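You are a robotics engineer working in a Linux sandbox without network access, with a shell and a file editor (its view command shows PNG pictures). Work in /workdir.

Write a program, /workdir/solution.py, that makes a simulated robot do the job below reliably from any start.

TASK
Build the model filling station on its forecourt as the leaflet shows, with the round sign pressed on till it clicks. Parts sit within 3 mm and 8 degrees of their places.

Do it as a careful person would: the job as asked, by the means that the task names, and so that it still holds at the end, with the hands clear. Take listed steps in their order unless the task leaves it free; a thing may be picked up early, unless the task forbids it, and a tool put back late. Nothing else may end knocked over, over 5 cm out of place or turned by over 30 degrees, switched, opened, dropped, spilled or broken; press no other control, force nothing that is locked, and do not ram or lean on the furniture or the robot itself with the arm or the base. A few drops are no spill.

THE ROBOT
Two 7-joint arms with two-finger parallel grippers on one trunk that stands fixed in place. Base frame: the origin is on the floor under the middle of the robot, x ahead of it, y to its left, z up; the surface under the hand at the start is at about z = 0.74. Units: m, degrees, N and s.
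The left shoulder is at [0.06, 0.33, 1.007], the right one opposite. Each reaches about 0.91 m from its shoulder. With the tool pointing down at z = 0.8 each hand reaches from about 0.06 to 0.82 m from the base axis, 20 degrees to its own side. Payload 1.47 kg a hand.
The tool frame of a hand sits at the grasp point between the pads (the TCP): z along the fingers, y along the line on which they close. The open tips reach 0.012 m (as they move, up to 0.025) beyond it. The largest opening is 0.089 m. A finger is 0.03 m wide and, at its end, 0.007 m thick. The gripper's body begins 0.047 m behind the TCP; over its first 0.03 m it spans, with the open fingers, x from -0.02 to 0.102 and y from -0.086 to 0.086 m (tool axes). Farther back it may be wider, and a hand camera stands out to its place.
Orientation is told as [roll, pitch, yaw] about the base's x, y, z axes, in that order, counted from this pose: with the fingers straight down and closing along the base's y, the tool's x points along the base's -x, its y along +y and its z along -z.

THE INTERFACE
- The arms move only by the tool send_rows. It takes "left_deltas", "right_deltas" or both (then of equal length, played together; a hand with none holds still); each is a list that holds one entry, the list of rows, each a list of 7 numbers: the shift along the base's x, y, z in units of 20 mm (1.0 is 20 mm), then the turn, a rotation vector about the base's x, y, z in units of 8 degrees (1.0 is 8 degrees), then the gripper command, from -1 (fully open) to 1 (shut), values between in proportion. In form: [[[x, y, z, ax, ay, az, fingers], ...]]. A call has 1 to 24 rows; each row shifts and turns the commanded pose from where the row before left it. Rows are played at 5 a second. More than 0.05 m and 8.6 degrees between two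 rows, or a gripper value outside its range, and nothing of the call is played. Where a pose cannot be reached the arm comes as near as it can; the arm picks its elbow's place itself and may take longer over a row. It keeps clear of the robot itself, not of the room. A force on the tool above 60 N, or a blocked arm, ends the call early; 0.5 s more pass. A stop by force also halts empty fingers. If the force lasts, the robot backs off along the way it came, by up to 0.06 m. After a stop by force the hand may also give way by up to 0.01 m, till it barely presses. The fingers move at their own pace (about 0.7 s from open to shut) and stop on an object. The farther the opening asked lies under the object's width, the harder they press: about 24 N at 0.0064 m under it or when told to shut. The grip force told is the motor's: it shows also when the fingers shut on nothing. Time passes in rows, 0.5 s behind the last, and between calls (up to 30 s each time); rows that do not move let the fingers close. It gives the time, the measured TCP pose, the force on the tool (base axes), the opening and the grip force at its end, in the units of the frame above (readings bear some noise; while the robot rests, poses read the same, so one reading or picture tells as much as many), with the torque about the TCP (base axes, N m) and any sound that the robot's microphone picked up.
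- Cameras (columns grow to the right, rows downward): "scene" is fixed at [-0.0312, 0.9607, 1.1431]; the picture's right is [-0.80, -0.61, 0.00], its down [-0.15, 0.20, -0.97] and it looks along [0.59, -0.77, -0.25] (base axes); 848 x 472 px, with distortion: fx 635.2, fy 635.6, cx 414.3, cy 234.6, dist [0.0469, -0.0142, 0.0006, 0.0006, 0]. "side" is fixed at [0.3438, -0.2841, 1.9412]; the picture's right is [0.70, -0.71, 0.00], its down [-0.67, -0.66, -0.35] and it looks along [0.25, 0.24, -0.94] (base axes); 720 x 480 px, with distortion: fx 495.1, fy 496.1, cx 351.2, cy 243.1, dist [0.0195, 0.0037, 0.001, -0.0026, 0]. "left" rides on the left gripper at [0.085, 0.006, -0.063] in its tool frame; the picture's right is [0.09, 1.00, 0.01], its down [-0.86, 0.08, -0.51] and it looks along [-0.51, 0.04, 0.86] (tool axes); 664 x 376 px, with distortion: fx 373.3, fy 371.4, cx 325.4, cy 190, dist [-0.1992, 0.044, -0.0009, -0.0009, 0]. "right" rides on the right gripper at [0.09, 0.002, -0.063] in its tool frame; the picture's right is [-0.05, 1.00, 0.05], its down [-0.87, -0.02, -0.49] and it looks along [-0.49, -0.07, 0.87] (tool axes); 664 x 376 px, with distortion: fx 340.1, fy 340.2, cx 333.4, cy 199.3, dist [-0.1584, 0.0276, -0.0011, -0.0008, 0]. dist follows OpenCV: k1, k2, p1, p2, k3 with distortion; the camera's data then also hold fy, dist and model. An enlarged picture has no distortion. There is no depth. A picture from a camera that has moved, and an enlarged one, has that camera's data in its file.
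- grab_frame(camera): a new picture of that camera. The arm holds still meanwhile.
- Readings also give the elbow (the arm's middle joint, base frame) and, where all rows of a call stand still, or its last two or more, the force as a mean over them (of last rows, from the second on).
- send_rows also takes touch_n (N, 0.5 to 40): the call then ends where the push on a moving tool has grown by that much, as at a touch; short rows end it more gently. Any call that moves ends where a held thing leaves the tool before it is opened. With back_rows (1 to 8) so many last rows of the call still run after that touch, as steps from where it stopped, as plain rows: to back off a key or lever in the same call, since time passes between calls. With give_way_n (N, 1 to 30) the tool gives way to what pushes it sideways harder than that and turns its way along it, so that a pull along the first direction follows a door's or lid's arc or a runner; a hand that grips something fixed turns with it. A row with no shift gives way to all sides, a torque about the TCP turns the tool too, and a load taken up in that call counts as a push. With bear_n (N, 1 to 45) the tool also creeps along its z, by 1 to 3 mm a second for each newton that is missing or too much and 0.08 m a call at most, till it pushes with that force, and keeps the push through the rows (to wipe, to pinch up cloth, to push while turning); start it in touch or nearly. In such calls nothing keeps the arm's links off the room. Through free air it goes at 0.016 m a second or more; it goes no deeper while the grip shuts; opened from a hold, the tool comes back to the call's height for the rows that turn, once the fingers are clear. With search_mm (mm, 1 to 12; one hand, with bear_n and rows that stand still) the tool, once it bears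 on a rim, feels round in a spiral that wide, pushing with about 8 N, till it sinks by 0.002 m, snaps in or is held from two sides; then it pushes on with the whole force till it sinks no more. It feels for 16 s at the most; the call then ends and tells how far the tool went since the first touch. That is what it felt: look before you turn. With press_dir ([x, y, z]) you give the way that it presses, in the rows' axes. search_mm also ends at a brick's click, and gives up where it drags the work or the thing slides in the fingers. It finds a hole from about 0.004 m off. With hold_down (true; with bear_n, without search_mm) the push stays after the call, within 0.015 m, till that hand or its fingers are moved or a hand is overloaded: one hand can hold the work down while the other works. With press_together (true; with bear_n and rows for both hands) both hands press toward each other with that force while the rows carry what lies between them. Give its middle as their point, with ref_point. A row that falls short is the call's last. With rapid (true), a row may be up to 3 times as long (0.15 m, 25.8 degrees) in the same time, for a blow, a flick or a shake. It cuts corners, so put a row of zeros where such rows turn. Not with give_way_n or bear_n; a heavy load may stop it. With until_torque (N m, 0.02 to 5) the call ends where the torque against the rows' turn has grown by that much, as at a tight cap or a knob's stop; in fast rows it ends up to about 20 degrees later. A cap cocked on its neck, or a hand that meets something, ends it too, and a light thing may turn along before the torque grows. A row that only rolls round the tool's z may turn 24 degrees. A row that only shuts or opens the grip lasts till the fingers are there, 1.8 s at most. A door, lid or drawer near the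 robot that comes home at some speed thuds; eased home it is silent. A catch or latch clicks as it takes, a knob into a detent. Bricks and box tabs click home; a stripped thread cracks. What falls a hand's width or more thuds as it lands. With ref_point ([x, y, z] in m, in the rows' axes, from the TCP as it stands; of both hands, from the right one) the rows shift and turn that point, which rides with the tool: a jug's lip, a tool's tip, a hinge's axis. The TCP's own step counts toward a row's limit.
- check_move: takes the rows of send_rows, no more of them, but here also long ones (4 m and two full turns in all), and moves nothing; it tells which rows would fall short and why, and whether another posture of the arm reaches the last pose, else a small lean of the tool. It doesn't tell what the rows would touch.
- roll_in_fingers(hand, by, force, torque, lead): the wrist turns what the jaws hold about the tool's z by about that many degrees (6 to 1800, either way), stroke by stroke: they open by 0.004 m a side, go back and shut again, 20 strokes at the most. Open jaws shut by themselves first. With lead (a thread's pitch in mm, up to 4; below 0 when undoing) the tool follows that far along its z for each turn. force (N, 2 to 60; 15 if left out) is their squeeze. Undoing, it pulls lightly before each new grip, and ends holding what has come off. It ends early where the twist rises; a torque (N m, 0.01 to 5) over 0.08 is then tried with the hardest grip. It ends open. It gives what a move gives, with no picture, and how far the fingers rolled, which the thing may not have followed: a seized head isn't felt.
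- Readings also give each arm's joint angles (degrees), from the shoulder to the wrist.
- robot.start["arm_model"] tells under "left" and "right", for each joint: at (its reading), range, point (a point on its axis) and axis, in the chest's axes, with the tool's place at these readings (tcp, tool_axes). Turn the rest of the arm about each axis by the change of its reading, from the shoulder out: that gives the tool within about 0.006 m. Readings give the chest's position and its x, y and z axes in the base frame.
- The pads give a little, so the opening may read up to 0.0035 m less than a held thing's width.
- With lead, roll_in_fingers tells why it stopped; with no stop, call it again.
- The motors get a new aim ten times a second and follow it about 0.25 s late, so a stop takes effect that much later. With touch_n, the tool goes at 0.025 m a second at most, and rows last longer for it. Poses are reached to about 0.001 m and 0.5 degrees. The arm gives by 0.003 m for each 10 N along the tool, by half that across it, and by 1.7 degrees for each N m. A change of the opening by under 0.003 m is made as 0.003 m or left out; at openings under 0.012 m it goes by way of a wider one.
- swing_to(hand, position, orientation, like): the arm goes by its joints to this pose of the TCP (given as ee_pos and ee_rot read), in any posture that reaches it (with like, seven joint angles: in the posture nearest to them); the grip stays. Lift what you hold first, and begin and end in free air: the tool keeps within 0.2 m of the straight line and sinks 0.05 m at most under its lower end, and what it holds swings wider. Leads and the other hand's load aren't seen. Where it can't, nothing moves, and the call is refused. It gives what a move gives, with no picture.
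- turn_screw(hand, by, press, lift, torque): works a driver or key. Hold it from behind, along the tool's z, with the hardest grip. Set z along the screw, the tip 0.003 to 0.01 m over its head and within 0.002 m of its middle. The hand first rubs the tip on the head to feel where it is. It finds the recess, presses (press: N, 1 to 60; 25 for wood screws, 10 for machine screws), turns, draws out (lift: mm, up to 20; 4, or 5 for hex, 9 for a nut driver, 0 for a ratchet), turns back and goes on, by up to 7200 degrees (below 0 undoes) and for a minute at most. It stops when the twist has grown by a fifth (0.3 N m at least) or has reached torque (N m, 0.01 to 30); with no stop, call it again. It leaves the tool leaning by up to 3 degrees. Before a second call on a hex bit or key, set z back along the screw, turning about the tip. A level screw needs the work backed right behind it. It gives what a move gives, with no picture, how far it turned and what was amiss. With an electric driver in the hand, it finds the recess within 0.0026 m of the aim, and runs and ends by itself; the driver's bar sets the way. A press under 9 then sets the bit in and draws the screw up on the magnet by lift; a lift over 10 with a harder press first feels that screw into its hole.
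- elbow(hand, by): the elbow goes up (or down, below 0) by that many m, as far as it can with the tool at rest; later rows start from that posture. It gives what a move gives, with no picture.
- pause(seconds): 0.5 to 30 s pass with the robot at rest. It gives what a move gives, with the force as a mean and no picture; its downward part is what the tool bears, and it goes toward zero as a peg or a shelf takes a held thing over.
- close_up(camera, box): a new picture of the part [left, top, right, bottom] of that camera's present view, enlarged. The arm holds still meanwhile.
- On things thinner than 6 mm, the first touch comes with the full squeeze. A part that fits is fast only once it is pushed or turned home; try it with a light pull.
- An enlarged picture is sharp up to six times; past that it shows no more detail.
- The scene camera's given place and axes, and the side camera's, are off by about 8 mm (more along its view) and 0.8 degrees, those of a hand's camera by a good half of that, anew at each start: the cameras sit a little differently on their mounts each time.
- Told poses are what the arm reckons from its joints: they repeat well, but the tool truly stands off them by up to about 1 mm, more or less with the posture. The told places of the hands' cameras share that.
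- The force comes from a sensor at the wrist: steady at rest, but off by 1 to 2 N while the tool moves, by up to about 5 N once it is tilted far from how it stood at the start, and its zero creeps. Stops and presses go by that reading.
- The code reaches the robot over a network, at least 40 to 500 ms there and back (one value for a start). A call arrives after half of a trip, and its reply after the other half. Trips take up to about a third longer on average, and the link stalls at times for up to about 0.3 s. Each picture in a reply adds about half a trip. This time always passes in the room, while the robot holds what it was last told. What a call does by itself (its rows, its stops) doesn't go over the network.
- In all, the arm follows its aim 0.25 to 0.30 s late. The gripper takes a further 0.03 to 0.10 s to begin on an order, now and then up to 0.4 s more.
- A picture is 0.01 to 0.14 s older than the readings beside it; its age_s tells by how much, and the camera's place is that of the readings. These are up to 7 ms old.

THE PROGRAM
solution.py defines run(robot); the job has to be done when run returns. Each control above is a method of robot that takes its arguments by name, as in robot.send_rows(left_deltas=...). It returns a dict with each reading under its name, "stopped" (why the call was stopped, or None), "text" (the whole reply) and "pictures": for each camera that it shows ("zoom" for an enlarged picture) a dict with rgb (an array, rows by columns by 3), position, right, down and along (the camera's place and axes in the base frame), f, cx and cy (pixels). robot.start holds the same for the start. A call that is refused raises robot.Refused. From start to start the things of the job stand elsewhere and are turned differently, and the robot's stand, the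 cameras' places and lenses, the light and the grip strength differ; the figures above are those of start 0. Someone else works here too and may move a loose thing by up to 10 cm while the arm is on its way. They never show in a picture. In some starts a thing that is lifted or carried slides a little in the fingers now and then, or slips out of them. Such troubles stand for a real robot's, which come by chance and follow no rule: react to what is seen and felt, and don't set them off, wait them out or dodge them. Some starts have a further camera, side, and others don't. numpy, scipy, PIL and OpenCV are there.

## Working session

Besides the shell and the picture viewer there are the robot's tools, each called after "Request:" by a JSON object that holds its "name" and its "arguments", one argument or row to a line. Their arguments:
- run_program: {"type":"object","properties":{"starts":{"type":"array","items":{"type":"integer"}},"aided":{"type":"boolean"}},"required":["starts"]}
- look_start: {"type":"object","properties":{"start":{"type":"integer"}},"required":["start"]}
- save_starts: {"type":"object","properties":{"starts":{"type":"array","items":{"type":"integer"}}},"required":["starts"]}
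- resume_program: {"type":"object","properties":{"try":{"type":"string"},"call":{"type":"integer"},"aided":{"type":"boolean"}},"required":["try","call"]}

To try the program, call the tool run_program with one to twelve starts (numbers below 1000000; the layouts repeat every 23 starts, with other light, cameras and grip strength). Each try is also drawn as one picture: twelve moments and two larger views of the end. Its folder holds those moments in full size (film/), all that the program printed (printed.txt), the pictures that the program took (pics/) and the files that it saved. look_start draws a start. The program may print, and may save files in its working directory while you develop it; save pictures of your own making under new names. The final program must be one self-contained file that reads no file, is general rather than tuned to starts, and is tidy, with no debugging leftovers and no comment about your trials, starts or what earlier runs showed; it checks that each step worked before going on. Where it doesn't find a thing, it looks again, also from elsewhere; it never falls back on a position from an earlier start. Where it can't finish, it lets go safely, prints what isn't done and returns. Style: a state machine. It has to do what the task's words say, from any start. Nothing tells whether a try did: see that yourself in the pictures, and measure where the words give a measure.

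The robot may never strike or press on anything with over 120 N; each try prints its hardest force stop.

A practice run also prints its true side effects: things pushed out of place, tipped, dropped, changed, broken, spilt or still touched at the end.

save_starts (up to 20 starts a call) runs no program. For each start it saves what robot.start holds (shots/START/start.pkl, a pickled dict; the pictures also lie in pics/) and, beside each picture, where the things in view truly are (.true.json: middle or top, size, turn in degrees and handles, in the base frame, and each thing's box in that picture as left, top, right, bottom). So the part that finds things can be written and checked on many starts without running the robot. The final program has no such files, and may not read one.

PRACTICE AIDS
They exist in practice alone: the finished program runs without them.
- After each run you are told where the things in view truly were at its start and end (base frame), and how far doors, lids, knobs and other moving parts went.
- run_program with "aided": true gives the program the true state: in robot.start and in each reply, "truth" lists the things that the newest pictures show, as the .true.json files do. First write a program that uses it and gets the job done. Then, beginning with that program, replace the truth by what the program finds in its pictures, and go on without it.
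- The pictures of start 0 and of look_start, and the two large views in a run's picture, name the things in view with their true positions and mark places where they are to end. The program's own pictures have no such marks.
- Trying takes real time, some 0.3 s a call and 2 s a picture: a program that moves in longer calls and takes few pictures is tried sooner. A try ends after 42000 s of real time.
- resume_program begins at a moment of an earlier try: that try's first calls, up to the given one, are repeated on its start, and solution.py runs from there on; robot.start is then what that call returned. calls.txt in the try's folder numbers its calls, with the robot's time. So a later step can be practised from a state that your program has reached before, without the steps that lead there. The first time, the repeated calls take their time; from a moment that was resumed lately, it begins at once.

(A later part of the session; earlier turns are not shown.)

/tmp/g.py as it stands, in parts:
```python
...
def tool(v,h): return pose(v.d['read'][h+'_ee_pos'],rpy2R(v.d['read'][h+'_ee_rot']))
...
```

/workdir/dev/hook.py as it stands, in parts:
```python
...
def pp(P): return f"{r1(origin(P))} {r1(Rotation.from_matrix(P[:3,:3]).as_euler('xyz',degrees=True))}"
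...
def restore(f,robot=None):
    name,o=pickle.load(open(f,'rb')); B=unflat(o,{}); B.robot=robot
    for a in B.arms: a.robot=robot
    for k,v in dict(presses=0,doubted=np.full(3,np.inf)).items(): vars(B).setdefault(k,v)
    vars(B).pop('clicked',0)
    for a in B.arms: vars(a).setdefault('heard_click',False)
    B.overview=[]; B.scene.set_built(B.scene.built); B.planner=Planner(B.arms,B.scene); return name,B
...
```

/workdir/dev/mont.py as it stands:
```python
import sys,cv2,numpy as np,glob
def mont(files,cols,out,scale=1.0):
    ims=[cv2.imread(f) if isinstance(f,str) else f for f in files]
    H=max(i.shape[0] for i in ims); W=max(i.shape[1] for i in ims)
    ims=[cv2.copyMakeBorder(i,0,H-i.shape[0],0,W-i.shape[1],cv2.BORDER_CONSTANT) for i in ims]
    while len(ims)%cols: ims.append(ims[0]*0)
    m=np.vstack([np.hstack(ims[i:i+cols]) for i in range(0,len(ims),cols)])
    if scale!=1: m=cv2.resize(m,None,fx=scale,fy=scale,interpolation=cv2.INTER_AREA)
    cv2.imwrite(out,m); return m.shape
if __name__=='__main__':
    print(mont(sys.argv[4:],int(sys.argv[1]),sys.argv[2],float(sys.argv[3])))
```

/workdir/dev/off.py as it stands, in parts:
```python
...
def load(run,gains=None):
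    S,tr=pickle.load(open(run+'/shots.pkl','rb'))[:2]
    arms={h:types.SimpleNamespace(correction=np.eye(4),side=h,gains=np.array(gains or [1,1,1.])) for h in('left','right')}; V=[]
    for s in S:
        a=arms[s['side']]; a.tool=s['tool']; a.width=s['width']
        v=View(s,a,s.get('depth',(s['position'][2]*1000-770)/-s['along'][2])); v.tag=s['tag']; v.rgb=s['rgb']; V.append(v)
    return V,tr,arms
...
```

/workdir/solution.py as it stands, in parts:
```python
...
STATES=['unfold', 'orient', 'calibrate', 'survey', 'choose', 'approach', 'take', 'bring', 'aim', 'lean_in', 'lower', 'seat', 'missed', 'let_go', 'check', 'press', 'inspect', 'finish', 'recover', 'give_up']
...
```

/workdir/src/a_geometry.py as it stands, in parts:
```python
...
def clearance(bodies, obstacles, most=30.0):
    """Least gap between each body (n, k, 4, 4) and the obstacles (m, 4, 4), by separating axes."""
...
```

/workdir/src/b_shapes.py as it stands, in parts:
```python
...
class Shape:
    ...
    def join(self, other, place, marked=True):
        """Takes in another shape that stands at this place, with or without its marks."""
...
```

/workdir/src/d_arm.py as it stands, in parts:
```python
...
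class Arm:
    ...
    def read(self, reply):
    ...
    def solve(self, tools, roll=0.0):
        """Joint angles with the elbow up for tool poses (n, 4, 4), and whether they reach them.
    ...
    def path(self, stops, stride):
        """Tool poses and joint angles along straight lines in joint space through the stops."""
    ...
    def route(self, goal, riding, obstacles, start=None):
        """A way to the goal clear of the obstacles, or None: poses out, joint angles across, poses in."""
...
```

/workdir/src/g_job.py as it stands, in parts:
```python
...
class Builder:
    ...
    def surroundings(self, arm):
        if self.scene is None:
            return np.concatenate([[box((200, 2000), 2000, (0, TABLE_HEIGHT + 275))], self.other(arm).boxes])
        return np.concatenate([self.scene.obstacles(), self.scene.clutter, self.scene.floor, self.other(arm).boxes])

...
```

```bash
cd /workdir && cat dev/build.py dev/hook.py dev/lg.sh dev/ed.py dev/off.py dev/ov.py dev/show.py | head -330; ls runs/032_start24
```

```text
"""build.py [final] [stop=expr] [resume=path]"""
import sys,glob,re
src=''.join(open(f).read() for f in sorted(glob.glob('/workdir/src/*.py')))
o=dict(a.split('=',1) if '=' in a else (a,1) for a in sys.argv[1:])
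if 'final' not in o:
    g=open('/workdir/src/g_job.py').read()
    states=[n for n in re.findall(r'    def (\w+)\(self\):',g) if re.search(r'self\.%s\b(?!\()'%n,g) and '@property\n    def %s('%n not in g]
    src+=f"\nSTATES={states}\nRESUME={o.get('resume')!r}\nSTOP=lambda s,name:{o.get('stop','False')}\n"+open('/workdir/dev/hook.py').read()
    if 'extra' in o: src+=open(o['extra']).read()
open('/workdir/solution.py','w').write(src); compile(src,'s','exec'); print(len(src.splitlines()),'lines')


# ============================ dev hooks
import pickle,time,traceback,os,sys
np.set_printoptions(suppress=True,linewidth=200)
LOG=open('log.txt','w'); SHOTS=[]; TRUTH={}; NOW=['',0,None]; T0=time.time()
def log(*a): print(*a,file=LOG,flush=True)
def r1(x,n=1): return np.round(x,n).tolist()
def pp(P): return f"{r1(origin(P))} {r1(Rotation.from_matrix(P[:3,:3]).as_euler('xyz',degrees=True))}"
class Spy:
    def __init__(s,r): s.r=r; s.start=r.start; s.Refused=r.Refused; s.t=0; s.truth(r.start)
    def truth(s,rep):
        new=[t for t in rep.get('truth') or [] if 'size' in t]
        for t in new:
            same=[k for k in TRUTH if k[0]==t['name']]; cap=2 if t['name'] in('short shop wall','canopy column') else 1
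            c=np.array(t['centre']); near=sorted(same,key=lambda k:norm(np.array(TRUTH[k]['centre'])-c))
            key=near[0] if near and (len(same)>=cap or norm(np.array(TRUTH[near[0]]['centre'])-c)<.011) else (t['name'],len(same))
            TRUTH[key]=t
    def __getattr__(s,n):
        def f(**k):
            try: rep=getattr(s.r,n)(**k)
            except s.Refused as e: log('   REFUSED',n,r1(k.get('like',0)),str(e)[:200]); raise
            NOW[1]+=1; s.t=rep.get('time_s',s.t); s.truth(rep); h='left' if 'left_deltas' in k or k.get('hand')=='left' else 'right'
            if n!='close_up':
                ex=[l for l in rep['text'].split('\n') if not l.startswith(('left_','right_','chest','time_s','stopped','truth','left joints','right joints')) and l.strip()]
                B=NOW[2]; off=''
                if B and B.plan and len(B.plan.arm.load) and B.plan.arm.side==h and NOW[0] not in('take','bring'):
                    B.plan.arm.read(rep); G=B.scene.goal(B.plan.step); off=f"off {r1(B.offset())} {r1(turn_of(inv(G)@B.carried))} F {r1(np.array(rep[h+'_force'])@G[:3,:3])}"
                if NOW[0]=='press': off=f"off {r1(np.array(rep[h+'_ee_pos'])*1000)} F {rep[h+'_force']}"
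                if n=='swing_to': off=f"dj {np.abs(np.array(rep[h+'_joint angles'])-k['like']).max():.0f} dp {1000*norm(np.array(rep[h+'_ee_pos'])-k['position']):.1f}"
                log(f"   #{NOW[1]} t{s.t} {n} {h[0]}",len(k.get(h+'_deltas',[[]])[0]),{a:b for a,b in k.items() if a.endswith('_n')} or '',off or f"F {rep[h+'_force']}",'w',round(rep[h+'_grip_width']*1000,1),(rep['stopped'] or '')[:110],str(ex)[:200] if ex else '')
            return rep
        return f
_vi=View.__init__
def vi(s,p,arm,depth):
    _vi(s,p,arm,depth); s.n=len(SHOTS); B=NOW[2]
    SHOTS.append(dict(p,rgb=cv2.imencode('.jpg',p['rgb'],[cv2.IMWRITE_JPEG_QUALITY,95,cv2.IMWRITE_JPEG_SAMPLING_FACTOR,cv2.IMWRITE_JPEG_SAMPLING_FACTOR_444])[1],side=arm.side,tool=arm.tool,width=arm.width,joints=arm.joints,tag=NOW[0],depth=depth,correction=arm.correction,gains=arm.gains,call=NOW[1],truth=list(TRUTH.values())))
    log(f'   picture {s.n} {arm.side}')
View.__init__=vi
_loc=locate
def locate(shape,guess,views,slack,others,pivot=None):
    s,P=_loc(shape,guess,views,slack,others,pivot)
    if NOW[0] in('approach','aim','check','inspect','press') or sys._getframe(1).f_code.co_name in('examine','relocate'):
        d=pose(carry(guess,shape.middle)[0]) if pivot is None else pivot; d=inv(d)@P@inv(guess)@d
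        log(f'   locate {shape.name} {[v.n for v in views]} {s:.2f} {pp(d)}'); CALLS.append((NOW[0],shape.name,[st.shape.name for st in NOW[2].scene.built],guess,[(v.n,v.told) for v in views],slack,others,pivot,s,P))
    return s,P
_rec=reconcile
def reconcile(items,views):
    R=_rec(items,views); log('   reconcile',*[pp(inv(i[4])@P@inv(i[1])@i[4]) for i,P in zip(items,R)]); return R
CALLS=[]
_rev=Scene.review
def rev(s,views,wanted=()):
    old=list(s.loose); t0=time.time(); _rev(s,views,wanted)
    log(f'   review {time.time()-t0:.0f}s missing',[m.name for m in s.missing()],*[f'\n     {t.shape.name} {t.score:.2f} {pp(t.place)}' for t in s.loose if t not in old])
Scene.review=rev
def wrap(name):
    f=getattr(Builder,name)
    def g(s):
        NOW[0]=name; NOW[2]=s; log(f'== {name} call {NOW[1]} real {time.time()-T0:.0f}')
        if name in('choose','approach','bring','aim','press','inspect','recover','survey'):
            rs=[a.robot for a in s.arms]; pl=s.planner; rb=s.robot; s.robot=None; s.planner=None
            for a in s.arms: a.robot=None
            os.makedirs('st',exist_ok=True); dump((name,s,STEPS),f'st/{NOW[1]}.pkl')
            for a in s.arms: a.robot=rb
            s.robot=rb; s.planner=pl
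        if STOP(s,name): return None
        try: nxt=f(s)
        except Exception as e: log('!!',repr(e)); raise
        if name=='choose' and nxt==s.approach:
            p=s.plan; tl=lambda P:round(angle_between((P@p.grasp)[:3,2],-Z))
            log(f"   PLAN {p.step.shape.name} {p.arm.side} w{p.width} tilt {tl(p.thing.place)}/{tl(s.scene.goal(p.step))} {pp(p.grasp)} {'' if p.step in STEPS else 'STAGE'}")
        if name=='calibrate': log('   cal',[pp(a.correction) for a in s.arms],pp(s.scene.station.place),'leaflet',pp(inv(s.scene.station.place)@s.scene.leaflet.place))
        return nxt
    g.__name__=name; setattr(Builder,name,g)
class Pk(pickle.Pickler):
    def persistent_id(s,o): return o.__name__ if isinstance(o,type) and o.__name__ in('Builder','Arm','Scene','Thing','Shape','Step','Plan') else None
def flat(o,memo):
    if id(o) in memo: return memo[id(o)]
    n=type(o).__name__
    if n=='Step' and o in STEPS: return ('@step',STEPS.index(o))
    if n=='Shape': return ('@shape',o.name)
    if n in('Builder','Arm','Scene','Thing','Step','Plan'):
        r=memo[id(o)]={'@':n}; r.update({k:flat(v,memo) for k,v in vars(o).items() if k not in('optics','overview','unfold')})
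        if n=='Arm': r['optics']={**o.optics,'rgb':np.zeros(o.optics['rgb'].shape[:2]+(0,))}
        return r
    if isinstance(o,list): return [flat(x,memo) for x in o]
    if isinstance(o,dict): return {'@':'dict','items':[(flat(k,memo),flat(v,memo)) for k,v in o.items()]}
    return o
def dump(x,f): pickle.dump((x[0],flat(x[1],{})),open(f,'wb'))
def unflat(o,memo):
    if isinstance(o,tuple) and len(o)==2 and isinstance(o[0],str) and o[0][0]=='@':
        return STEPS[o[1]] if o[0]=='@step' else {**{s.shape.name:s.shape for s in STEPS},'forecourt':forecourt(),'leaflet':leaflet()}[o[1]]
    if isinstance(o,list): return [unflat(x,memo) for x in o]
    if isinstance(o,dict) and '@' in o:
        if id(o) in memo: return memo[id(o)]
        if o['@']=='dict': return {unflat(k,memo):unflat(v,memo) for k,v in o['items']}
        c=globals()[o['@']]; r=memo[id(o)]=c.__new__(c); r.__dict__.update({k:unflat(v,memo) for k,v in o.items() if k!='@'}); return r
    return o
def restore(f,robot=None):
    name,o=pickle.load(open(f,'rb')); B=unflat(o,{}); B.robot=robot
    for a in B.arms: a.robot=robot
    for k,v in dict(presses=0,doubted=np.full(3,np.inf)).items(): vars(B).setdefault(k,v)
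    vars(B).pop('clicked',0)
    for a in B.arms: vars(a).setdefault('heard_click',False)
    B.overview=[]; B.scene.set_built(B.scene.built); B.planner=Planner(B.arms,B.scene); return name,B
for _n in STATES: wrap(_n)
def run(robot):
    spy=Spy(robot); B=None
    try:
        if RESUME:
            name,B=restore(RESUME,spy); NOW[1]=int(os.path.basename(RESUME)[:-4]); B.unfold=getattr(B,name)
        else: B=Builder(spy)
        B.run()
    except Exception: print(traceback.format_exc()[-900:]); log(traceback.format_exc())
    finally:
        pickle.dump((SHOTS,list(TRUTH.values()),CALLS,{k:v for k,v in robot.start.items() if k!='pictures'}|{'pictures':{h:robot.start['pictures'][h] for h in('left','right') if h in robot.start.get('pictures',{})}}),open('shots.pkl','wb'))
        if B and B.scene:
            F=B.scene.station.place; print('goals',*[f"{st.shape.name[:7]} {','.join('%.0f'%x for x in Thing(st.shape,F@st.goal).middle)};" for st in [STEPS[i] for i in (3,2,0,1,4,5,6,7,8,9,10,12,11)]],'F',r1(origin(F)))
        print(f'robot {spy.t:.0f} s real {time.time()-T0:.0f} s calls {NOW[1]} pics {len(SHOTS)}')
#!/bin/bash
# lg.sh run start [from-pattern] : compact log
f=$(printf "/workdir/runs/%03d_start%s/log.txt" $1 $2)
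awk -v a=${3:-0} -v b=${4:-99999} '/^== /{st=$2; c=$4} c>=a&&c<=b{ if($0~/swing_to/&&$0!~/REFUSED/&&NF<=11)next; if($0~/^   picture/)next; if($0~/^== /){printf "[%s %s]",$2,$4; nl=1; next}; if($0~/send_rows/&&$0!~/off/&&NF<=11&&st!="press")next; if($0~/^     /)next; sub(/send_rows /,""); sub(/ t[0-9.]+ /," "); gsub(/, /,","); gsub(/\x27/,""); sub(/^ +/," "); print substr($0,1,175)}' $f
def sub(f,*pairs):
    import glob
    p=glob.glob(f'/workdir/src/{f}*')[0] if len(f)==1 else '/workdir/'+f; s=open(p).read()
    for a,b in zip(pairs[::2],pairs[1::2]):
        assert s.count(a)==1,(s.count(a),a); s=s.replace(a,b)
    open(p,'w').write(s)
def between(f,a,b,new):
    import glob
    p=glob.glob(f'/workdir/src/{f}*')[0] if len(f)==1 else '/workdir/'+f; s=open(p).read()
    assert s.count(a)==1,(s.count(a),a); i=s.index(a); j=s.index(b,i+1) if b else len(s)
    open(p,'w').write(s[:i]+new+s[j:])
"""offline helpers"""
import sys,glob,pickle,time,types; sys.path.insert(0,'/workdir/dev')
exec(''.join(open(f).read() for f in sorted(glob.glob('/workdir/src/*.py'))))
from truth import things
from mont import mont
np.set_printoptions(suppress=True,linewidth=200)
def load(run,gains=None):
    S,tr=pickle.load(open(run+'/shots.pkl','rb'))[:2]
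    arms={h:types.SimpleNamespace(correction=np.eye(4),side=h,gains=np.array(gains or [1,1,1.])) for h in('left','right')}; V=[]
    for s in S:
        a=arms[s['side']]; a.tool=s['tool']; a.width=s['width']
        v=View(s,a,s.get('depth',(s['position'][2]*1000-770)/-s['along'][2])); v.tag=s['tag']; v.rgb=s['rgb']; V.append(v)
    return V,tr,arms
def draw(v,items,others=NO_BOXES,k=1):
    im=cv2.resize(v.rgb[...,::-1],None,fx=k,fy=k).copy()
    for sh,P in items:
        _,seen,shown=v.facing(P,sh.edges); shown&=v.unhidden(sh,P,sh.edges,others)
        for u in v.pixels(seen[shown]):
            if abs(u).max()<1e4: cv2.circle(im,(int(((u[0]+.5)*k-.5)*16),int(((u[1]+.5)*k-.5)*16)),12,(0,255,0),-1,cv2.LINE_AA,4)
    return im
def pp(P): return f"{np.round(origin(P),1)} {np.round(Rotation.from_matrix(P[:3,:3]).as_euler('xyz',degrees=True),1)}"
def grid2(x,y,z,p): return np.stack(np.meshgrid(np.arange(*x,p),np.arange(*y,p),[z]),-1).reshape(-1,3).astype(float)
TN={'short wall':'short shop wall','long wall':'long shop wall','shop front':'shop front','roof':'shop roof','red pump':'red fuel pump','green pump':'green fuel pump','column':'canopy column','canopy':'station canopy','pole':'sign pole','sign':'round sign','taxi':'model taxi'}
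def err(sh,P,tr):
    c=carry(P,sh.middle)[0]; T=[t for t in tr if t['name']==TN[sh.name]]
    if not T: return 'notruth'
    t=min(T,key=lambda t:norm(np.array(t['centre'])*1000-c)); yaw=np.degrees(np.arctan2(P[1,0],P[0,0])); per=360/len(sh.twins)
    if sh.name=='sign': per=180
    d=c-np.array(t['centre'])*1000; a=(yaw+90*(sh.name=='short wall')-t['yaw']+per/2)%per-per/2
    return ('ok ' if norm(d)<3.5 and abs(a)<5 else 'BAD')+f"{np.round(d,1)} {a:.0f} t{t['tilt']}"

GAINS={0:[205,187,171],10:[210,197,179],13:[196,192,175],19:[194,182,170],2:[216,193,177],9:[189,181,178]}
GAINS={k:list(np.mean(v)/np.array(v)) for k,v in GAINS.items()}

def load2(run):
    S,tr,calls,start=pickle.load(open(glob.glob('/workdir/runs/'+run)[0]+'/shots.pkl','rb'))
    for s in S:
        if s['rgb'].ndim<3: s['rgb']=cv2.imdecode(s['rgb'],1)
    class L(dict):
        def __missing__(d,i):
            s=S[i]; a=types.SimpleNamespace(correction=s['correction'],side=s['side'],gains=s['gains'],tool=s['tool'],width=s['width'])
            v=d[i]=View(s,a,s['depth']); v.tag=s['tag']; v.n=i; return v
    return L(),S,tr,calls,start
def trueF(tr):
    f=[t for t in tr if t['name']=='plaster forecourt'][0]; return pose(np.array(f['centre'])*1000+[0,0,6],Z*f['yaw'])
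"""ov.py run:start cols scale pic-indices... : overlays of the locate calls -> tmp/m.png"""
import sys; A=sys.argv[1:]
exec(open('/workdir/dev/simscene.py').read())
r,s=A[0].split(':'); V,S,tr,calls,start=load2(f'{int(r):03d}_start{s}')
def station(built):
    sh=forecourt()
    for st in STEPS[:len(built)]: sh.join(st.shape,st.goal,all(st.lead))
    return sh.finished()
ims=[]
for n in map(int,A[3:]):
    v=V[n]; items={}; told=v.told; im=None
    for c in calls:
        for k,t in c[4]:
            if k==n and (c[1] not in items or c[8]>items[c[1]][8]+.06): items[c[1]]=c+(t,)
    im=v.rgb[...,::-1].copy()
    for name,c in items.items():
        v.told=c[10]; sh=station(c[2]) if name=='forecourt' else SH[name]; P=c[9]
        _,seen,shown=v.facing(P,sh.edges); shown&=v.unhidden(sh,P,sh.edges,c[6])
        for u in v.pixels(seen[shown]):
            if abs(u).max()<1e4: cv2.circle(im,(int(u[0]*16),int(u[1]*16)),16,(255,0,255) if name=='forecourt' else (0,255,0),-1,cv2.LINE_AA,4)
    cv2.putText(im,str(n),(5,22),0,.8,(0,255,255),2); ims.append(im)
print(mont(ims,int(A[1]),'/workdir/tmp/m.png',float(A[2])))
"""show.py run[_startS] cols scale indices|tags -> tmp/m.png"""
import sys,pickle,glob; sys.path.insert(0,'/workdir/dev')
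from mont import mont
import cv2
r=sys.argv[1].split(':')
d=glob.glob(f'/workdir/runs/{int(r[0]):03d}_'+('start'+r[1] if len(r)>1 else '*'))[0]
S=pickle.load(open(d+'/shots.pkl','rb'))
if isinstance(S,tuple): S=S[0]
if len(sys.argv)==2: print(' '.join(f"{i}:{s['tag']}" for i,s in enumerate(S))); sys.exit()
sel=[]
for a in sys.argv[4:]:
    sel+=[int(a)] if a.lstrip('-').isdigit() else [i for i,s in enumerate(S) if a in s['tag']]
ims=[]
for i in sel:
    im=S[i]['rgb']; im=(im if im.ndim==3 else cv2.imdecode(im,1))[...,::-1].copy(); cv2.putText(im,str(i),(5,22),0,.8,(0,255,255),2); ims.append(im)
print(mont(ims,int(sys.argv[2]),'/workdir/tmp/m.png',float(sys.argv[3])))
calls.txt
film
film.png
log.txt
pics
printed.txt
shots.pkl
solution.py
st
```

```bash
cd /workdir && for s in 24 25 26 27 30; do echo "--- $s"; cat runs/032_start$s/printed.txt | cut -c1-200; grep -n -B0 '!!' runs/032_start$s/log.txt | cut -c1-150; grep -E '^== |!!' runs/032_start$s/log.txt | grep -B1 '!!' | grep '==' | tr '\n' ';'; echo; done
```

```text
--- 24
choose: there is no place to look from
recover: the right hand has no free way
aim: the forecourt is not where it was
aim: the forecourt is not where it was
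Not done: sign, taxi, click of the sign
goals shop fr 708,-46,802; long wa 751,-40,802; short w 722,8,802; short w 737,-93,802; roof 730,-43,845; red pum 640,88,800; green p 646,49,800; column 635,128,814; column 652,9,814; canopy 643,68,86
robot 1115 s real 1659 s calls 631 pics 148
877:!! Trouble('there is no place to look from')
--
881:!! Trouble('the right hand has no free way')
--
971:!! Trouble('the forecourt is not where it was')
--
980:!! Trouble('the forecourt is not where it was')
== choose call 550 real 1476;== recover call 553 real 1500;== aim call 623 real 1646;== aim call 628 real 1655;
--- 25
orient: the leaflet is not to be seen
orient: the leaflet is not to be seen
orient: the leaflet is not to be seen
orient: the leaflet is not to be seen
Not done: short wall, short wall, long wall, shop front, roof, red pump, green pump, column, column, canopy, pole, sign, taxi, click of the sign
robot 122 s real 122 s calls 60 pics 16
23:!! Trouble('the leaflet is not to be seen')
--
39:!! Trouble('the leaflet is not to be seen')
--
55:!! Trouble('the leaflet is not to be seen')
--
72:!! Trouble('the leaflet is not to be seen')
== orient call 7 real 13;== orient call 20 real 37;== orient call 33 real 65;== orient call 46 real 92;
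--- 26
choose: the right hand has no free way
The filling station is built.
goals shop fr 690,9,794; long wa 734,13,794; short w 707,62,794; short w 717,-40,794; roof 712,11,837; red pum 629,146,791; green p 633,106,791; column 625,185,806; column 636,66,806; canopy 631,126,8
robot 1250 s real 1909 s calls 682 pics 158
799:!! Trouble('the right hand has no free way')
== choose call 482 real 1418;
--- 27
take: the hand met something on its way to the sign
aim: the forecourt is not where it was
aim: the forecourt is not where it was
aim: the forecourt is not where it was
Not done: taxi
goals shop fr 679,75,785; long wa 637,85,785; short w 646,30,785; short w 670,129,785; roof 658,80,828; red pum 694,-74,783; green p 703,-35,783; column 685,-113,798; column 712,4,798; canopy 699,-55,
robot 1380 s real 1976 s calls 729 pics 170
967:!! Trouble('the hand met something on its way to the sign')
--
1132:!! Trouble('the forecourt is not where it was')
--
1141:!! Trouble('the forecourt is not where it was')
--
1150:!! Trouble('the forecourt is not where it was')
== take call 596 real 1672;== aim call 717 real 1950;== aim call 722 real 1961;== aim call 726 real 1971;
--- 30
aim: row 1 steps farther than a row can; nothing moved
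choose: there is no way to bring the pole to its place
solution.py:1506: UserWarning: Gimbal lock detected. Setting third angle to zero since it is not possible to uniquely determine all angles.
  state = state()
choose: there is no way to bring the pole to its place
choose: there is no way to bring the pole to its place
Not done: pole, sign, taxi, click of the sign
goals shop fr 641,-18,798; long wa 598,-11,798; short w 612,-65,798; short w 627,36,798; roof 619,-14,841; red pum 668,-165,795; green p 674,-125,795; column 662,-205,810; column 680,-86,810; canopy 6
robot 1172 s real 1692 s calls 631 pics 164
133:!! Refused('row 1 steps farther than a row can; nothing moved')
--
775:!! Trouble('there is no way to bring the pole to its place')
--
897:!! Trouble('there is no way to bring the pole to its place')
--
958:!! Trouble('there is no way to bring the pole to its place')
== aim call 94 real 423;== choose call 480 real 1327;== choose call 575 real 1559;== choose call 625 real 1673;
```

```bash
cd /workdir && dev/lg.sh 32 24 540 640; python3 dev/show.py 32:24 | tr ' ' '\n' | tail -28 | tr '\n' ' '
```

```text
[seat 545] #546 r 4 {touch_n: 3.5} off [0.6,-1.0,-0.6] [0.3,-0.3,0.1] F [-0.6,-0.7,0.3] w 11.9 stopped in row 4 (right hand): the force on the tool changed by as much as was asked; the 
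[let_go 546] #547 r 1  off [0.7,-1.0,-0.6] [0.3,-0.3,0.1] F [0.4,-0.6,-0.3] w 22.0  
[check 548] locate forecourt [122] 0.34 [-0.5,-0.6,-0.7] [0.0,-0.0,0.2]
 locate forecourt [123] 0.54 [-0.9,-0.7,-1.8] [0.0,0.0,0.1]
 locate pole [122,123] 0.65 [0.4,-0.3,-0.1] [0.2,-0.3,-1.4]
 locate pole [122,123] 0.64 [0.0,-0.3,-0.5] [0.3,-0.7,-3.7]
[choose 550]!! Trouble(there is no place to look from)
[recover 553] #554 r 13 {touch_n: 8} F [-0.2,-0.2,-0.2] w 22.0  [right hand out of reach,approached as far as the arm can: row 2 (row 2: the arm is stretched; short by 0.005 m and 0.0 degr
 #555 r 23 {touch_n: 8} F [-0.3,-0.4,-0.2] w 22.0  [right hand out of reach,approached as far as the arm can: row 2 (row 2: the arm is stretched; short by 0.006 m and 0.0 degr
!! Trouble(the right hand has no free way)
[recover 555] #556 r 13 {touch_n: 8} F [-0.7,0.0,-0.2] w 22.0  [right hand out of reach,approached as far as the arm can: row 2 (row 2: the arm is stretched; short by 0.006 m and 0.0 degre
 #557 r 23 {touch_n: 8} F [-0.3,0.0,0.0] w 22.0  [right hand out of reach,approached as far as the arm can: row 3 (row 3: the arm is stretched; short by 0.006 m and 0.0 degree
[survey 559] locate forecourt [124,125,126,127] 0.58 [-0.4,0.3,-0.2] [0.0,0.0,-0.2]
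 review 3s missing [] 
[choose 602] review 0s missing [] 
 PLAN sign right w44.0 tilt 4/94 [6.5,-21.3,37.5] [-85.0,-44.8,-7.1] 
[approach 608] locate sign [143] 0.95 [0.4,-0.6,-0.1] [-0.0,0.0,0.0]
[take 613] #615 r 16 {touch_n: 4} F [-0.6,0.0,0.0] w 54.0  
[bring 619][aim 623] locate forecourt [144] 0.19 [-0.5,-0.2,0.0] [-0.0,-0.0,0.1]
 locate forecourt [145] 0.23 [-0.9,-1.1,-2.0] [-0.1,0.0,0.6]
!! Trouble(the forecourt is not where it was)
[recover 627] #628 r 3  off [-0.3,-0.4,29.2] [-0.1,-0.2,0.0] F [0.2,-0.6,-1.0] w 43.9  
[aim 628] locate forecourt [146] 0.16 [-0.2,0.1,0.1] [0.0,-0.0,0.1]
 locate forecourt [147] 0.23 [-0.8,-1.3,-1.4] [-0.0,0.0,0.6]
!! Trouble(the forecourt is not where it was)
[recover 631]120:aim 121:aim 122:check 123:check 124:survey 125:survey 126:survey 127:survey 128:survey 129:survey 130:survey 131:survey 132:survey 133:survey 134:survey 135:survey 136:survey 137:survey 138:survey 139:survey 140:choose 141:choose 142:choose 143:approach 144:aim 145:aim 146:aim 147:aim 
```

```bash
cd /workdir && python3 dev/ov.py 32:24 2 1 122 123 144 145; cat dev/simscene.py dev/pl.py; cat tmp/pt3.py | head -30
```

```text
(754, 1328, 3)
"""truth scenes for offline planning"""
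exec(open('/workdir/dev/off.py').read())
SH={s.shape.name:s.shape for s in STEPS}
def true_things(tr):
    out=[]
    for n,sh in SH.items():
        for t in tr:
            if t['name']!=TN[n]: continue
            R=spin(Z,t['yaw']+90*(n=='short wall'))@(spin(X,90) if t['tilt']>45 else BASE)
            out.append(Thing(sh,pose(np.array(t['centre'])*1000)@R@pose(-sh.middle)))
    return out
def truth_scene(s):
    st=pickle.load(open(f'/workdir/shots/{s}/start.pkl','rb')); rob=types.SimpleNamespace(start=st)
    arms=[Arm(rob,h) for h in('left','right')]; tr=things(s); nm={t['name']:t for t in tr}
    if 'plaster forecourt' in nm: f=nm['plaster forecourt']; F=pose(np.array(f['centre'])*1000+[0,0,6],Z*f['yaw'])
    else: return None,None
    sc=Scene.__new__(Scene); sc.station=Thing(forecourt(),F); sc.table=F@pose((0,30,-24)); sc.board=sc.table@box(350,160,(0,8))[None]; sc.leaflet=Thing(leaflet(),F@pose((366,188,-24)))
    sc.built=[]; sc.clutter=NO_BOXES; sc.loose=true_things(tr)
    return sc,arms
"""pl.py runs: plan the whole job offline"""
import sys; runs=sys.argv[1:]; __name__='x'
exec(open('/workdir/dev/ev.py').read())
def scene_of(run):
    f=f'/workdir/tmp/clutter_{run}.pkl'; import os
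    sc,vs,tr,start=setup(run); sc.loose=true_things(tr); V,S=load2(run)[:2]
    if not os.path.exists(f): sc.map_clutter(vs,[V[i] for i,s in enumerate(S) if s['tag'] in('orient','calibrate')]); pickle.dump(sc.clutter,open(f,'wb'))
    sc.clutter=pickle.load(open(f,'rb'))
    rob=types.SimpleNamespace(start=start); arms=[Arm(rob,h) for h in('left','right')]
    for a in arms: a.tool=a.home; a.joints=a.solve(a.home[None])[0][0]
    return sc,arms
for run in runs:
    sc,arms=scene_of(run); P=Planner(arms,sc); out=[]; t0=time.time()
    for step in STEPS:
        for k in range(3):
            try: p=P.plan(step)
            except Trouble: out.append(step.shape.name[:6]+':FAIL'); th=[t for t in sc.loose if t.shape is step.shape][0]; break
            tl=lambda Q:round(angle_between((Q@p.grasp)[:3,2],-Z)); th=p.thing
            out.append(f"{step.shape.name[:4]}:{p.arm.side[0]}{p.width:.0f}/{tl(th.place)}/{tl(sc.goal(p.step))}"+(f"L{p.lean}" if p.lean else "")+('' if p.step is step else 'STAGE'))
            if p.step is step: break
            th.place=sc.goal(p.step)
        sc.loose.remove(th); sc.set_built(sc.built+[step])
    print(run[4:],len(sc.clutter),f'{time.time()-t0:.0f}s',' '.join(out),flush=True)
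import sys; A=sys.argv[1:]; sys.argv=sys.argv[:1]
exec(open('/workdir/dev/pl.py').read())
for run in A:
    sc,arms=scene_of(run); P=Planner(arms,sc); step=STEPS[-1]; th=[t for t in sc.loose if t.shape is step.shape][0]; sc.loose=[th]; sc.set_built(STEPS[:-1]); P0=th.place
    G=P.grasps[step.shape]; ev=np.arange(len(G.merits)); put=P.rate(th,sc.goal(step)[None],ev)[:,0]+G.merits
    for trial in range(3):
      th.place=P0; t=time.time(); print(run,end=' ')
      for k in range(3):
        p=P.plan(step); th.place=sc.goal(p.step); print(p.arm.side[0],pp(p.step.goal),end=' ')
        if p.step is step: break
        tk=P.rate(th,th.place[None],ev)[:,0]
        for a,g in np.argwhere(put+tk>-np.inf)[:2]:
            pl=Plan(arms[a],th,step,G.tools[g],G.widths[g],0); print(a,P.takes(pl),P.puts(pl,LIFT@pl.take),end=' ')
      print(f'{time.time()-t:.0f}s')
```

View /workdir/tmp/m.png

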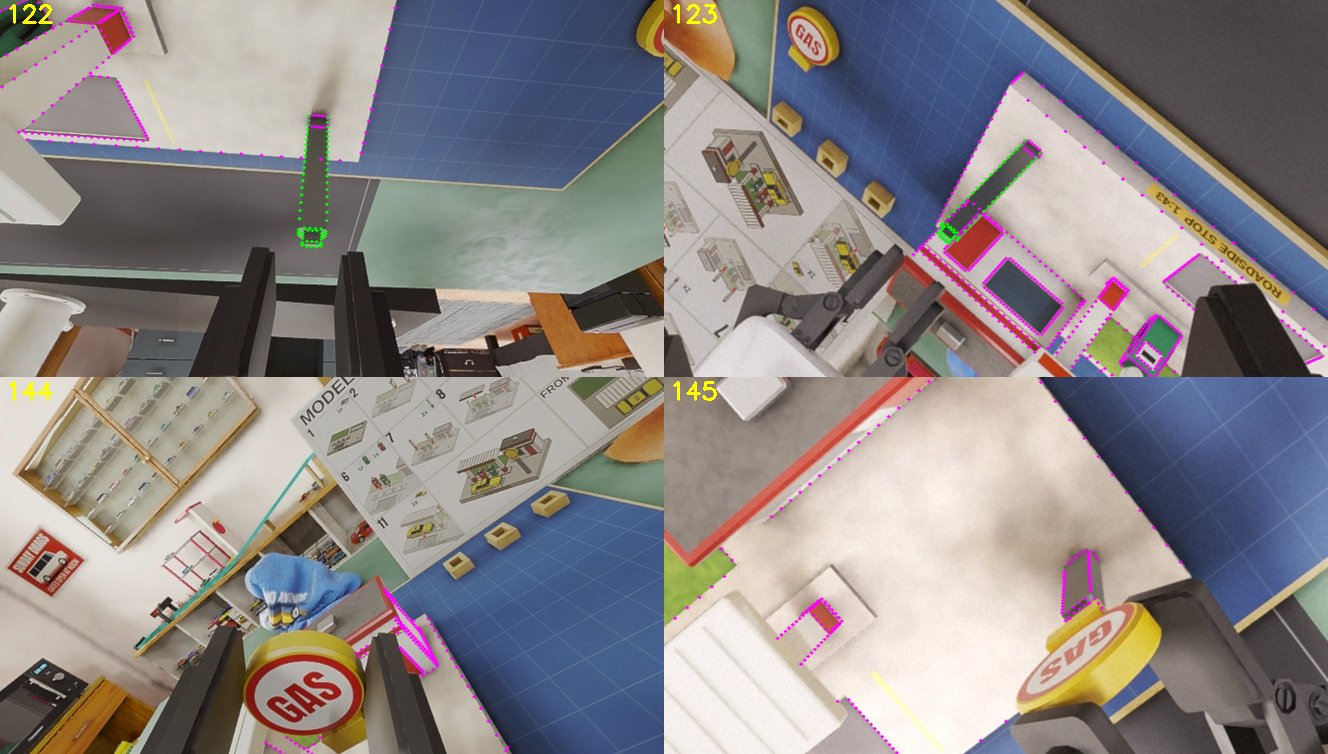

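```bash
cd /workdir && cat > dev/st.py <<'EOF'
"""state(run,start,call) -> name, Builder (offline)"""
import sys,os,glob,re,time
sys.path.insert(0,'/workdir/dev')
exec(open('/workdir/dev/simscene.py').read())
_h=open('/workdir/dev/hook.py').read()
exec(_h[_h.index('def unflat'):_h.index('for _n in STATES')])
def state(run,start,call): return restore(f'/workdir/runs/{run:03d}_start{start}/st/{call}.pkl')
EOF
cat > tmp/a.py <<'EOF'
exec(open('/workdir/dev/st.py').read())
for run,s,c in((32,24,550),(32,24,553),(32,26,482)):
    n,B=state(run,s,c)
    for a in B.arms:
        j,ok=a.solve(a.tool[None],a.joints[6]); ob=B.surroundings(a)
        body=a.body(a.tool[None],j,a.riding)
        print(s,c,a.side,pp(a.tool),a.joints,j.round(1),ok,clearance(body,ob),a.route(a.home,a.riding,ob) is not None)
        g=[clearance(body[:,k:k+1],ob)[0].round(1) for k in range(body.shape[1])]; k=int(np.argmin(g)); print('   ',k,g[k],np.argmin([clearance(body[:,k:k+1],o[None])[0] for o in ob])-len(ob))
EOF
python3 tmp/a.py; dev/lg.sh 32 26 478 490; sed -n 872,882p runs/032_start24/log.txt | cut -c1-200
```

```text
24 550 left [ 334.3  -78.7 1034.5] [-137.4   11.2 -142.8] [ 54.6 -20.3   1.6 143.6 -36.4  17.2 -59.6] [[ 56.3 -20.3   0.  143.5 -37.6  17.5 -58.8]] [ True] [0.73816285] True
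    4 0.7 -2
24 550 right [633.8 -92.  903.8] [179.7  19.4   8.5] [ 21.2  63.   -1.2  28.7   5.  107.4  12.6] [[ 20.9  62.3   0.   32.    4.  106.9  12.9]] [False] [3.05994] True
    18 3.1 -16
24 553 left [ 329.5  428.8 1150.3] [179.8  -0.3   0.2] [-21.1 -34.1   0.5 117.2   0.6  96.6 -20.4] [[-20.4 -34.1   0.  117.2   0.3  96.6 -20.2]] [ True] [30.] True
    0 30.0 -198
24 553 right [633.8 -92.  903.8] [179.7  19.4   8.5] [ 21.2  63.   -1.2  28.7   5.  107.4  12.6] [[ 20.9  62.3   0.   32.    4.  106.9  12.9]] [False] [19.65097652] False
    0 19.7 -179
26 482 left [472.  180.1 954.5] [115.4 -22.2  89.3] [  31.3  -19.8    1.7  156.8 -109.9   40.8 -158.3] [[  33.1  -19.8    0.   156.9 -109.9   41.3 -158.6]] [ True] [30.] True
    0 30.0 -299
26 482 right [633.6 106.9 927.6] [-179.2   -8.8   95.2] [ 33.9  68.2   4.2  18.2   4.2  89.9 -59.8] [[ 34.6  62.4   0.   32.    8.1  85.2 -61.1]] [False] [30.] False
    0 30.0 -299
[let_go 478] #479 r 1  off [-0.9,-0.4,-0.6] [-0.1,-0.3,-0.0] F [0.1,0.7,-0.1] w 64.3  
 #480 r 12  F [0.7,0.0,0.1] w 64.3  [right hand out of reach,approached as far as the arm can: row 11 (row 11: the arm is stretched; short by 0.005 m and 0.0 degrees)]
[check 480] locate forecourt [108] 0.24 [1.2,0.8,-0.0] [-0.0,0.0,-0.5]
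 locate forecourt [109] 0.32 [-0.2,-0.8,-1.1] [-0.1,0.0,-0.1]
 locate canopy [108,109] 0.65 [0.3,0.1,-0.7] [0.8,-1.2,0.4]
 locate canopy [108,109] 0.66 [0.6,-0.1,-1.0] [0.8,-1.7,0.6]
[choose 482]!! Trouble(the right hand has no free way)
[recover 482] #485 r 13 {touch_n: 8} F [0.8,0.2,-0.3] w 64.3  [right hand out of reach,approached as far as the arm can: row 5 (row 5: the arm is stretched; short by 0.005 m and 0.0 degree
[survey 487] locate forecourt [110,111,112,113] 0.55 [0.4,-0.3,-0.2] [-0.0,-0.0,-0.0]
 review 14s missing [] 
   locate pole [122, 123] 0.64 [0.0, -0.3, -0.5] [0.3, -0.7, -3.7]
== choose call 550 real 1476
   #551 t981.8 send_rows l 4  F [0.5, 1.5, 1.4] w 67.3  
   #552 t983.4 swing_to l 0  dj 0 dp 0.6 w 67.3  
   #553 t985.0 swing_to l 0  dj 1 dp 0.6 w 67.3  
!! Trouble('there is no place to look from')
== recover call 553 real 1500
   #554 t999.3 send_rows r 13 {'touch_n': 8} F [-0.2, -0.2, -0.2] w 22.0  ['right hand out of reach, approached as far as the arm can: row 2 (row 2: the arm is stretched; short by 0.005 m and 0.0 degr
   #555 t1000.9 send_rows r 23 {'touch_n': 8} F [-0.3, -0.4, -0.2] w 22.0  ['right hand out of reach, approached as far as the arm can: row 2 (row 2: the arm is stretched; short by 0.006 m and 0.0 deg
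!! Trouble('the right hand has no free way')
== recover call 555 real 1514
```

```bash
cd /workdir && dev/lg.sh 32 27 583 600; echo; dev/lg.sh 32 27 636 665 | grep -v '^ #'; echo;  dev/lg.sh 32 27 690 730;  python3 dev/show.py 32:27 | tr ' ' '\n' | grep -v survey | tail -28 | tr '\n' ' '
```

```text
[approach 592] #595 r 4 {touch_n: 6} F [-0.5,-0.6,0.5] w 53.5  
 locate sign [135] 0.86 [0.0,-1.0,-0.1] [0.1,0.0,0.3]
[take 596] #598 r 16 {touch_n: 4} F [-0.7,-0.7,1.3] w 53.5 stopped in row 16 (right hand): the force on the tool changed by as much as was asked; the commanded pose now  
!! Trouble(the hand met something on its way to the sign)
[recover 598]
[choose 644] review 1s missing [] 
 PLAN sign right w44.0 tilt 23/70 [-0.0,25.8,28.7] [180.0,-70.0,-90.0] 
[approach 651] #656 r 8 {touch_n: 6} F [-0.7,-0.7,0.5] w 53.5  
 locate sign [155] 0.87 [-0.1,-1.0,-0.1] [0.1,0.0,0.2]
[take 657] #659 r 16 {touch_n: 4} F [-0.2,-0.8,0.7] w 53.5  
[bring 662][aim 665] locate forecourt [156] 0.25 [0.2,-0.8,-0.3] [-0.0,-0.0,0.1]
 locate forecourt [157] 0.38 [1.8,-1.3,-0.7] [0.1,-0.1,0.2]
 locate sign [156,157] 0.63 [-1.1,0.3,0.9] [1.7,0.5,0.2]
 locate sign [156,157] 0.63 [-1.3,0.3,1.1] [2.0,0.5,0.2]
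 reconcile [-0.1,-0.5,-0.0] [-0.0,-0.0,0.1] [-0.2,0.1,0.2] [0.5,0.0,-0.1]

[choose 692] review 0s missing [] 
 PLAN taxi right w42.2 tilt 60/60 [-52.4,0.0,33.9] [180.0,-60.0,0.0] 
[approach 703] locate taxi [163] 0.62 [-0.2,-0.4,0.3] [0.0,-0.0,-0.1]
[take 707] #709 r 15 {touch_n: 4} F [-0.3,-0.3,0.6] w 54.0  
[bring 715] #717 r 8 {touch_n: 6} F [-0.4,-0.3,-0.1] w 42.0  
[aim 717] locate forecourt [164] 0.26 [-0.1,0.2,-0.0] [0.0,0.0,-0.1]
 locate forecourt [165] 0.14 [1.3,-0.1,-0.3] [0.0,-0.0,-0.2]
!! Trouble(the forecourt is not where it was)
[recover 721] #722 r 3  off [-1.3,-0.1,25.2] [0.2,0.4,-0.0] F [-0.6,0.4,-0.1] w 42.0  
[aim 722] locate forecourt [166] 0.27 [-0.1,0.2,0.0] [0.0,-0.0,-0.1]
 locate forecourt [167] 0.12 [0.7,0.2,0.7] [0.0,-0.0,0.3]
!! Trouble(the forecourt is not where it was)
[recover 725] #726 r 3  off [-1.1,0.1,33.0] [0.3,0.4,0.1] F [-0.6,0.6,-0.4] w 42.0  
[aim 726] locate forecourt [168] 0.27 [-0.1,0.2,0.2] [0.0,-0.0,-0.1]
 locate forecourt [169] 0.12 [0.8,0.2,1.1] [0.0,-0.1,0.5]
!! Trouble(the forecourt is not where it was)
[recover 729]126:choose 127:choose 128:choose 129:approach 130:aim 131:aim 132:choose 133:choose 134:choose 135:approach 152:choose 153:choose 154:choose 155:approach 156:aim 157:aim 158:check 159:check 160:choose 161:choose 162:choose 163:approach 164:aim 165:aim 166:aim 167:aim 168:aim 169:aim 
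```

```bash
cd /workdir && grep -n "PLAN sign" runs/032_start27/log.txt; sed -n '960,968p' runs/032_start27/log.txt | cut -c1-250;  python3 dev/ov.py 32:27 2 1 135 155 164 165; sed -n '596,600p' runs/032_start27/calls.txt | cut -c1-300
```

```text
903:   PLAN sign left w44.0 tilt 31/27 [0.4, 25.9, 32.0] [-138.1, 55.0, 126.3] STAGE
957:   PLAN sign right w44.0 tilt 23/70 [-0.0, 23.0, 27.7] [180.0, -70.0, -90.0] 
1030:   PLAN sign right w44.0 tilt 23/70 [-0.0, 25.8, 28.7] [180.0, -70.0, -90.0] 
   #594 t1135.0 swing_to r 0  dj 2 dp 0.4 w 53.5  
   #595 t1137.3 send_rows r 4 {'touch_n': 6} F [-0.5, -0.6, 0.5] w 53.5  
   picture 135 right
   locate sign [135] 0.86 [0.0, -1.0, -0.1] [0.1, 0.0, 0.3]
== take call 596 real 1672
   #597 t1138.6 send_rows r 1  F [-0.4, -0.6, 0.1] w 53.5  
   #598 t1142.7 send_rows r 16 {'touch_n': 4} F [-0.7, -0.7, 1.3] w 53.5 stopped in row 16 (right hand): the force on the tool changed by as much as was asked; the commanded pose now  
!! Trouble('the hand met something on its way to the sign')
== recover call 598 real 1678
(754, 1328, 3)
596 1137.4 s close_up
597 1138.6 s send_rows
598 1142.7 s send_rows
599 1144.7 s send_rows
600 1146.4 s swing_to
```

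View /workdir/tmp/m.png

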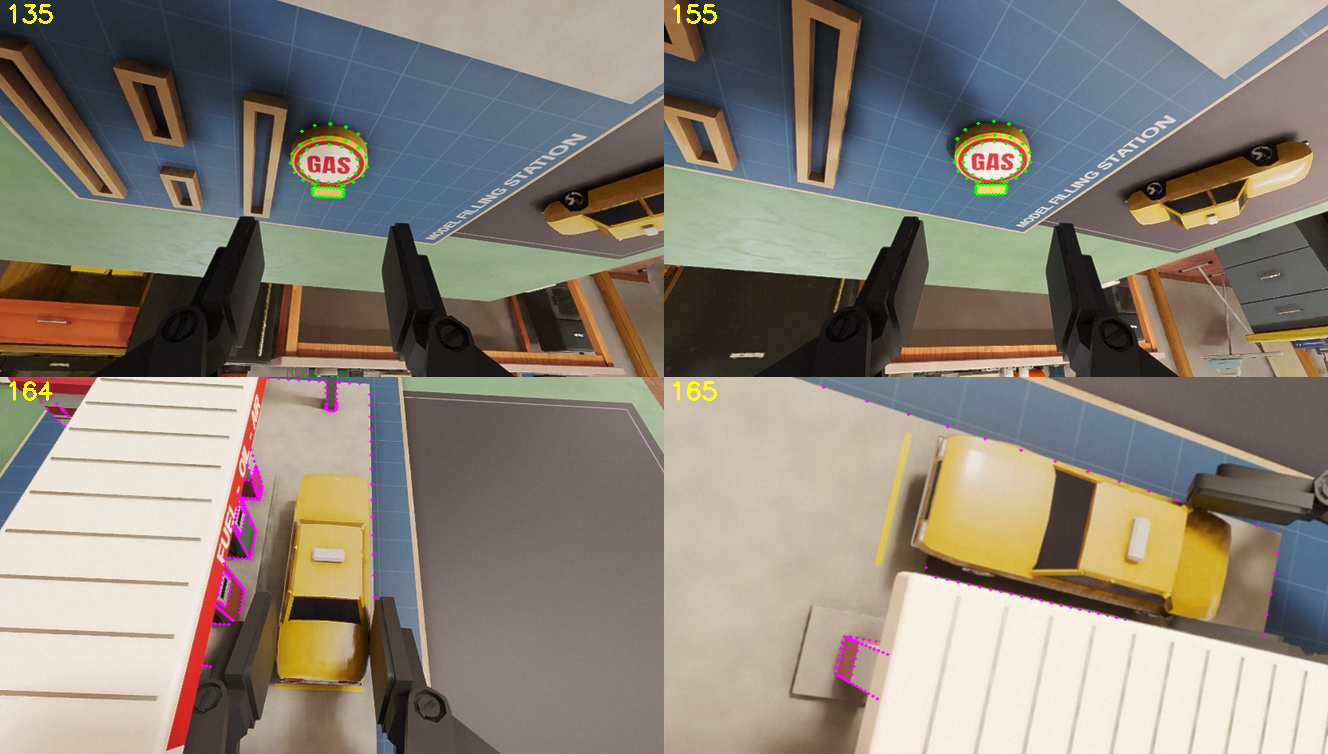

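```bash
cd /workdir && cat > dev/moved.py <<'EOF'
"""moved.py run : changes of true places between pictures"""
import sys,glob,pickle,numpy as np
for d in sorted(glob.glob(f'/workdir/runs/{int(sys.argv[1]):03d}_start'+(sys.argv[2] if len(sys.argv)>2 else '*'))):
    S=pickle.load(open(d+'/shots.pkl','rb'))[0]; last={}; out=[]
    for i,s in enumerate(S):
        n={}
        for t in s['truth']:
            k=(t['name'],n.setdefault(t['name'],0)); n[t['name']]+=1; c=np.array(t['centre'])*1000
            if k in last and np.linalg.norm(c-last[k][0])>3 and (len(sys.argv)>2 or s['tag'] not in('aim','check')): out.append(f"{i}{s['tag'][:4]}#{s['call']} {k[0]} {(c-last[k][0]).round()} {t['yaw']-last[k][1]:.0f}")
            last[k]=(c,t['yaw'])
    print(d[-11:],'; '.join(out))
EOF
python3 dev/moved.py 32; python3 dev/moved.py 29; python3 dev/moved.py 24;python3 dev/moved.py 23
```

```text
032_start24 
032_start25 
032_start26 
032_start27 110choo#479 station canopy [ -2.  -2. -11.] 0; 132choo#587 round sign [ -2. -14.  -2.] 0; 136surv#604 round sign [ 47. -26.   0.] -348
032_start28 127appr#558 model taxi [-51. -42.  -4.] -8; 134choo#598 model taxi [  0.   1. -15.] 0
032_start30 
/029_start0 
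029_start10 
029_start13 
/024_start0 
024_start10 
024_start13 
/024_start5 
/023_start1 
023_start10 
023_start18 
023_start19 
/023_start2 
023_start21 
/023_start3 
/023_start7 
```

```bash
cd /workdir && python3 dev/moved.py 32 28 | tr ';' '\n' | grep -E "taxi|sign"; dev/lg.sh 32 28 545 600 | grep -v '^ #' | cut -c1-140; python3 dev/moved.py 32 27 | tr ';' '\n' | grep -E "sign"; sed -n '968,974p' runs/032_start27/log.txt | cut -c1-250
```

```text
 112aim#472 sign pole [-242.  160.   33.] 4
 114chec#487 sign pole [ 13.  15. -28.] 0
 120aim#513 round sign [-98. 124. 141.] -63
 122chec#526 round sign [  1.   2. -22.] -4
 127appr#558 model taxi [-51. -42.  -4.] -8
 132aim#582 model taxi [140. 113.  23.] -232
 134choo#598 model taxi [  0.   1. -15.] 0
 138aim#618 model taxi [  27. -242.   32.] 36
 140chec#627 model taxi [  2.   1. -18.] 1
[approach 552] locate taxi [127] 0.05 [4.8,-3.0,0.2] [0.0,-0.0,-12.0]
[choose 558] review 6s missing [] 
 PLAN taxi right w42.2 tilt 20/20 [6.0,0.0,30.6] [180.0,-20.0,180.0] STAGE
[approach 567] locate taxi [131] 1.00 [-0.2,-0.7,0.4] [-0.0,-0.0,-0.6]
[take 573] #575 r 15 {touch_n: 4} F [-0.2,0.2,1.7] w 52.0  
[bring 578] #581 r 8 {touch_n: 6} F [0.3,-0.3,-1.1] w 41.9  
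[aim 581] locate taxi [132,133] 0.90 [-1.6,-0.3,1.2] [-0.1,-0.3,-0.1]
 locate taxi [132,133] 0.94 [-1.7,0.2,1.2] [0.0,-0.3,0.7]
 locate taxi [132,133] 0.76 [9.5,-0.3,5.9] [-0.6,-6.3,-0.3]
 reconcile [-0.3,0.2,-0.0] [-0.0,-0.0,0.3]
[lower 585] #586 r 8 {touch_n: 4} off [0.7,-0.1,2.1] [0.2,-0.1,0.2] F [0.1,0.6,-1.3] w 41.9  
[seat 590] #591 r 15 {touch_n: 3.5} off [0.5,0.1,-0.5] [0.1,-0.2,0.2] F [-0.1,0.3,0.2] w 41.9 stopped in row 8 (right hand): the force on th
[let_go 591] #592 r 1  off [0.5,0.1,-0.5] [0.1,-0.2,0.2] F [0.0,0.4,-0.5] w 52.4  
[choose 593] #596 r 4 {touch_n: 6} F [0.1,0.3,1.0] w 52.4  
 review 0s missing [] 
 PLAN taxi left w42.2 tilt 60/60 [-52.4,0.0,33.9] [180.0,-60.0,0.0] 
 122aim#532 sign pole [ 156. -231.   34.] -3
 124chec#545 sign pole [-14.  -8. -30.] 1
 130aim#571 round sign [ -53. -527.    2.] 260
 132choo#587 round sign [ -2. -14.  -2.] 0
 136surv#604 round sign [ 47. -26.   0.] -348
 156aim#666 round sign [106. 356. 141.] 247
 158chec#678 round sign [ -1.   0. -22.] -2
== recover call 598 real 1678
   #599 t1144.7 send_rows r 4  F [-0.3, -0.7, 0.5] w 53.5  
   #600 t1146.4 swing_to r 0  dj 2 dp 0.3 w 53.5  
   #601 t1148.0 swing_to r 0  dj 1 dp 0.4 w 53.5  
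== survey call 601 real 1684
   #602 t1149.9 swing_to r 0  dj 1 dp 0.4 w 53.5  
   #603 t1151.5 swing_to r 0  dj 1 dp 0.4 w 53.5  
```

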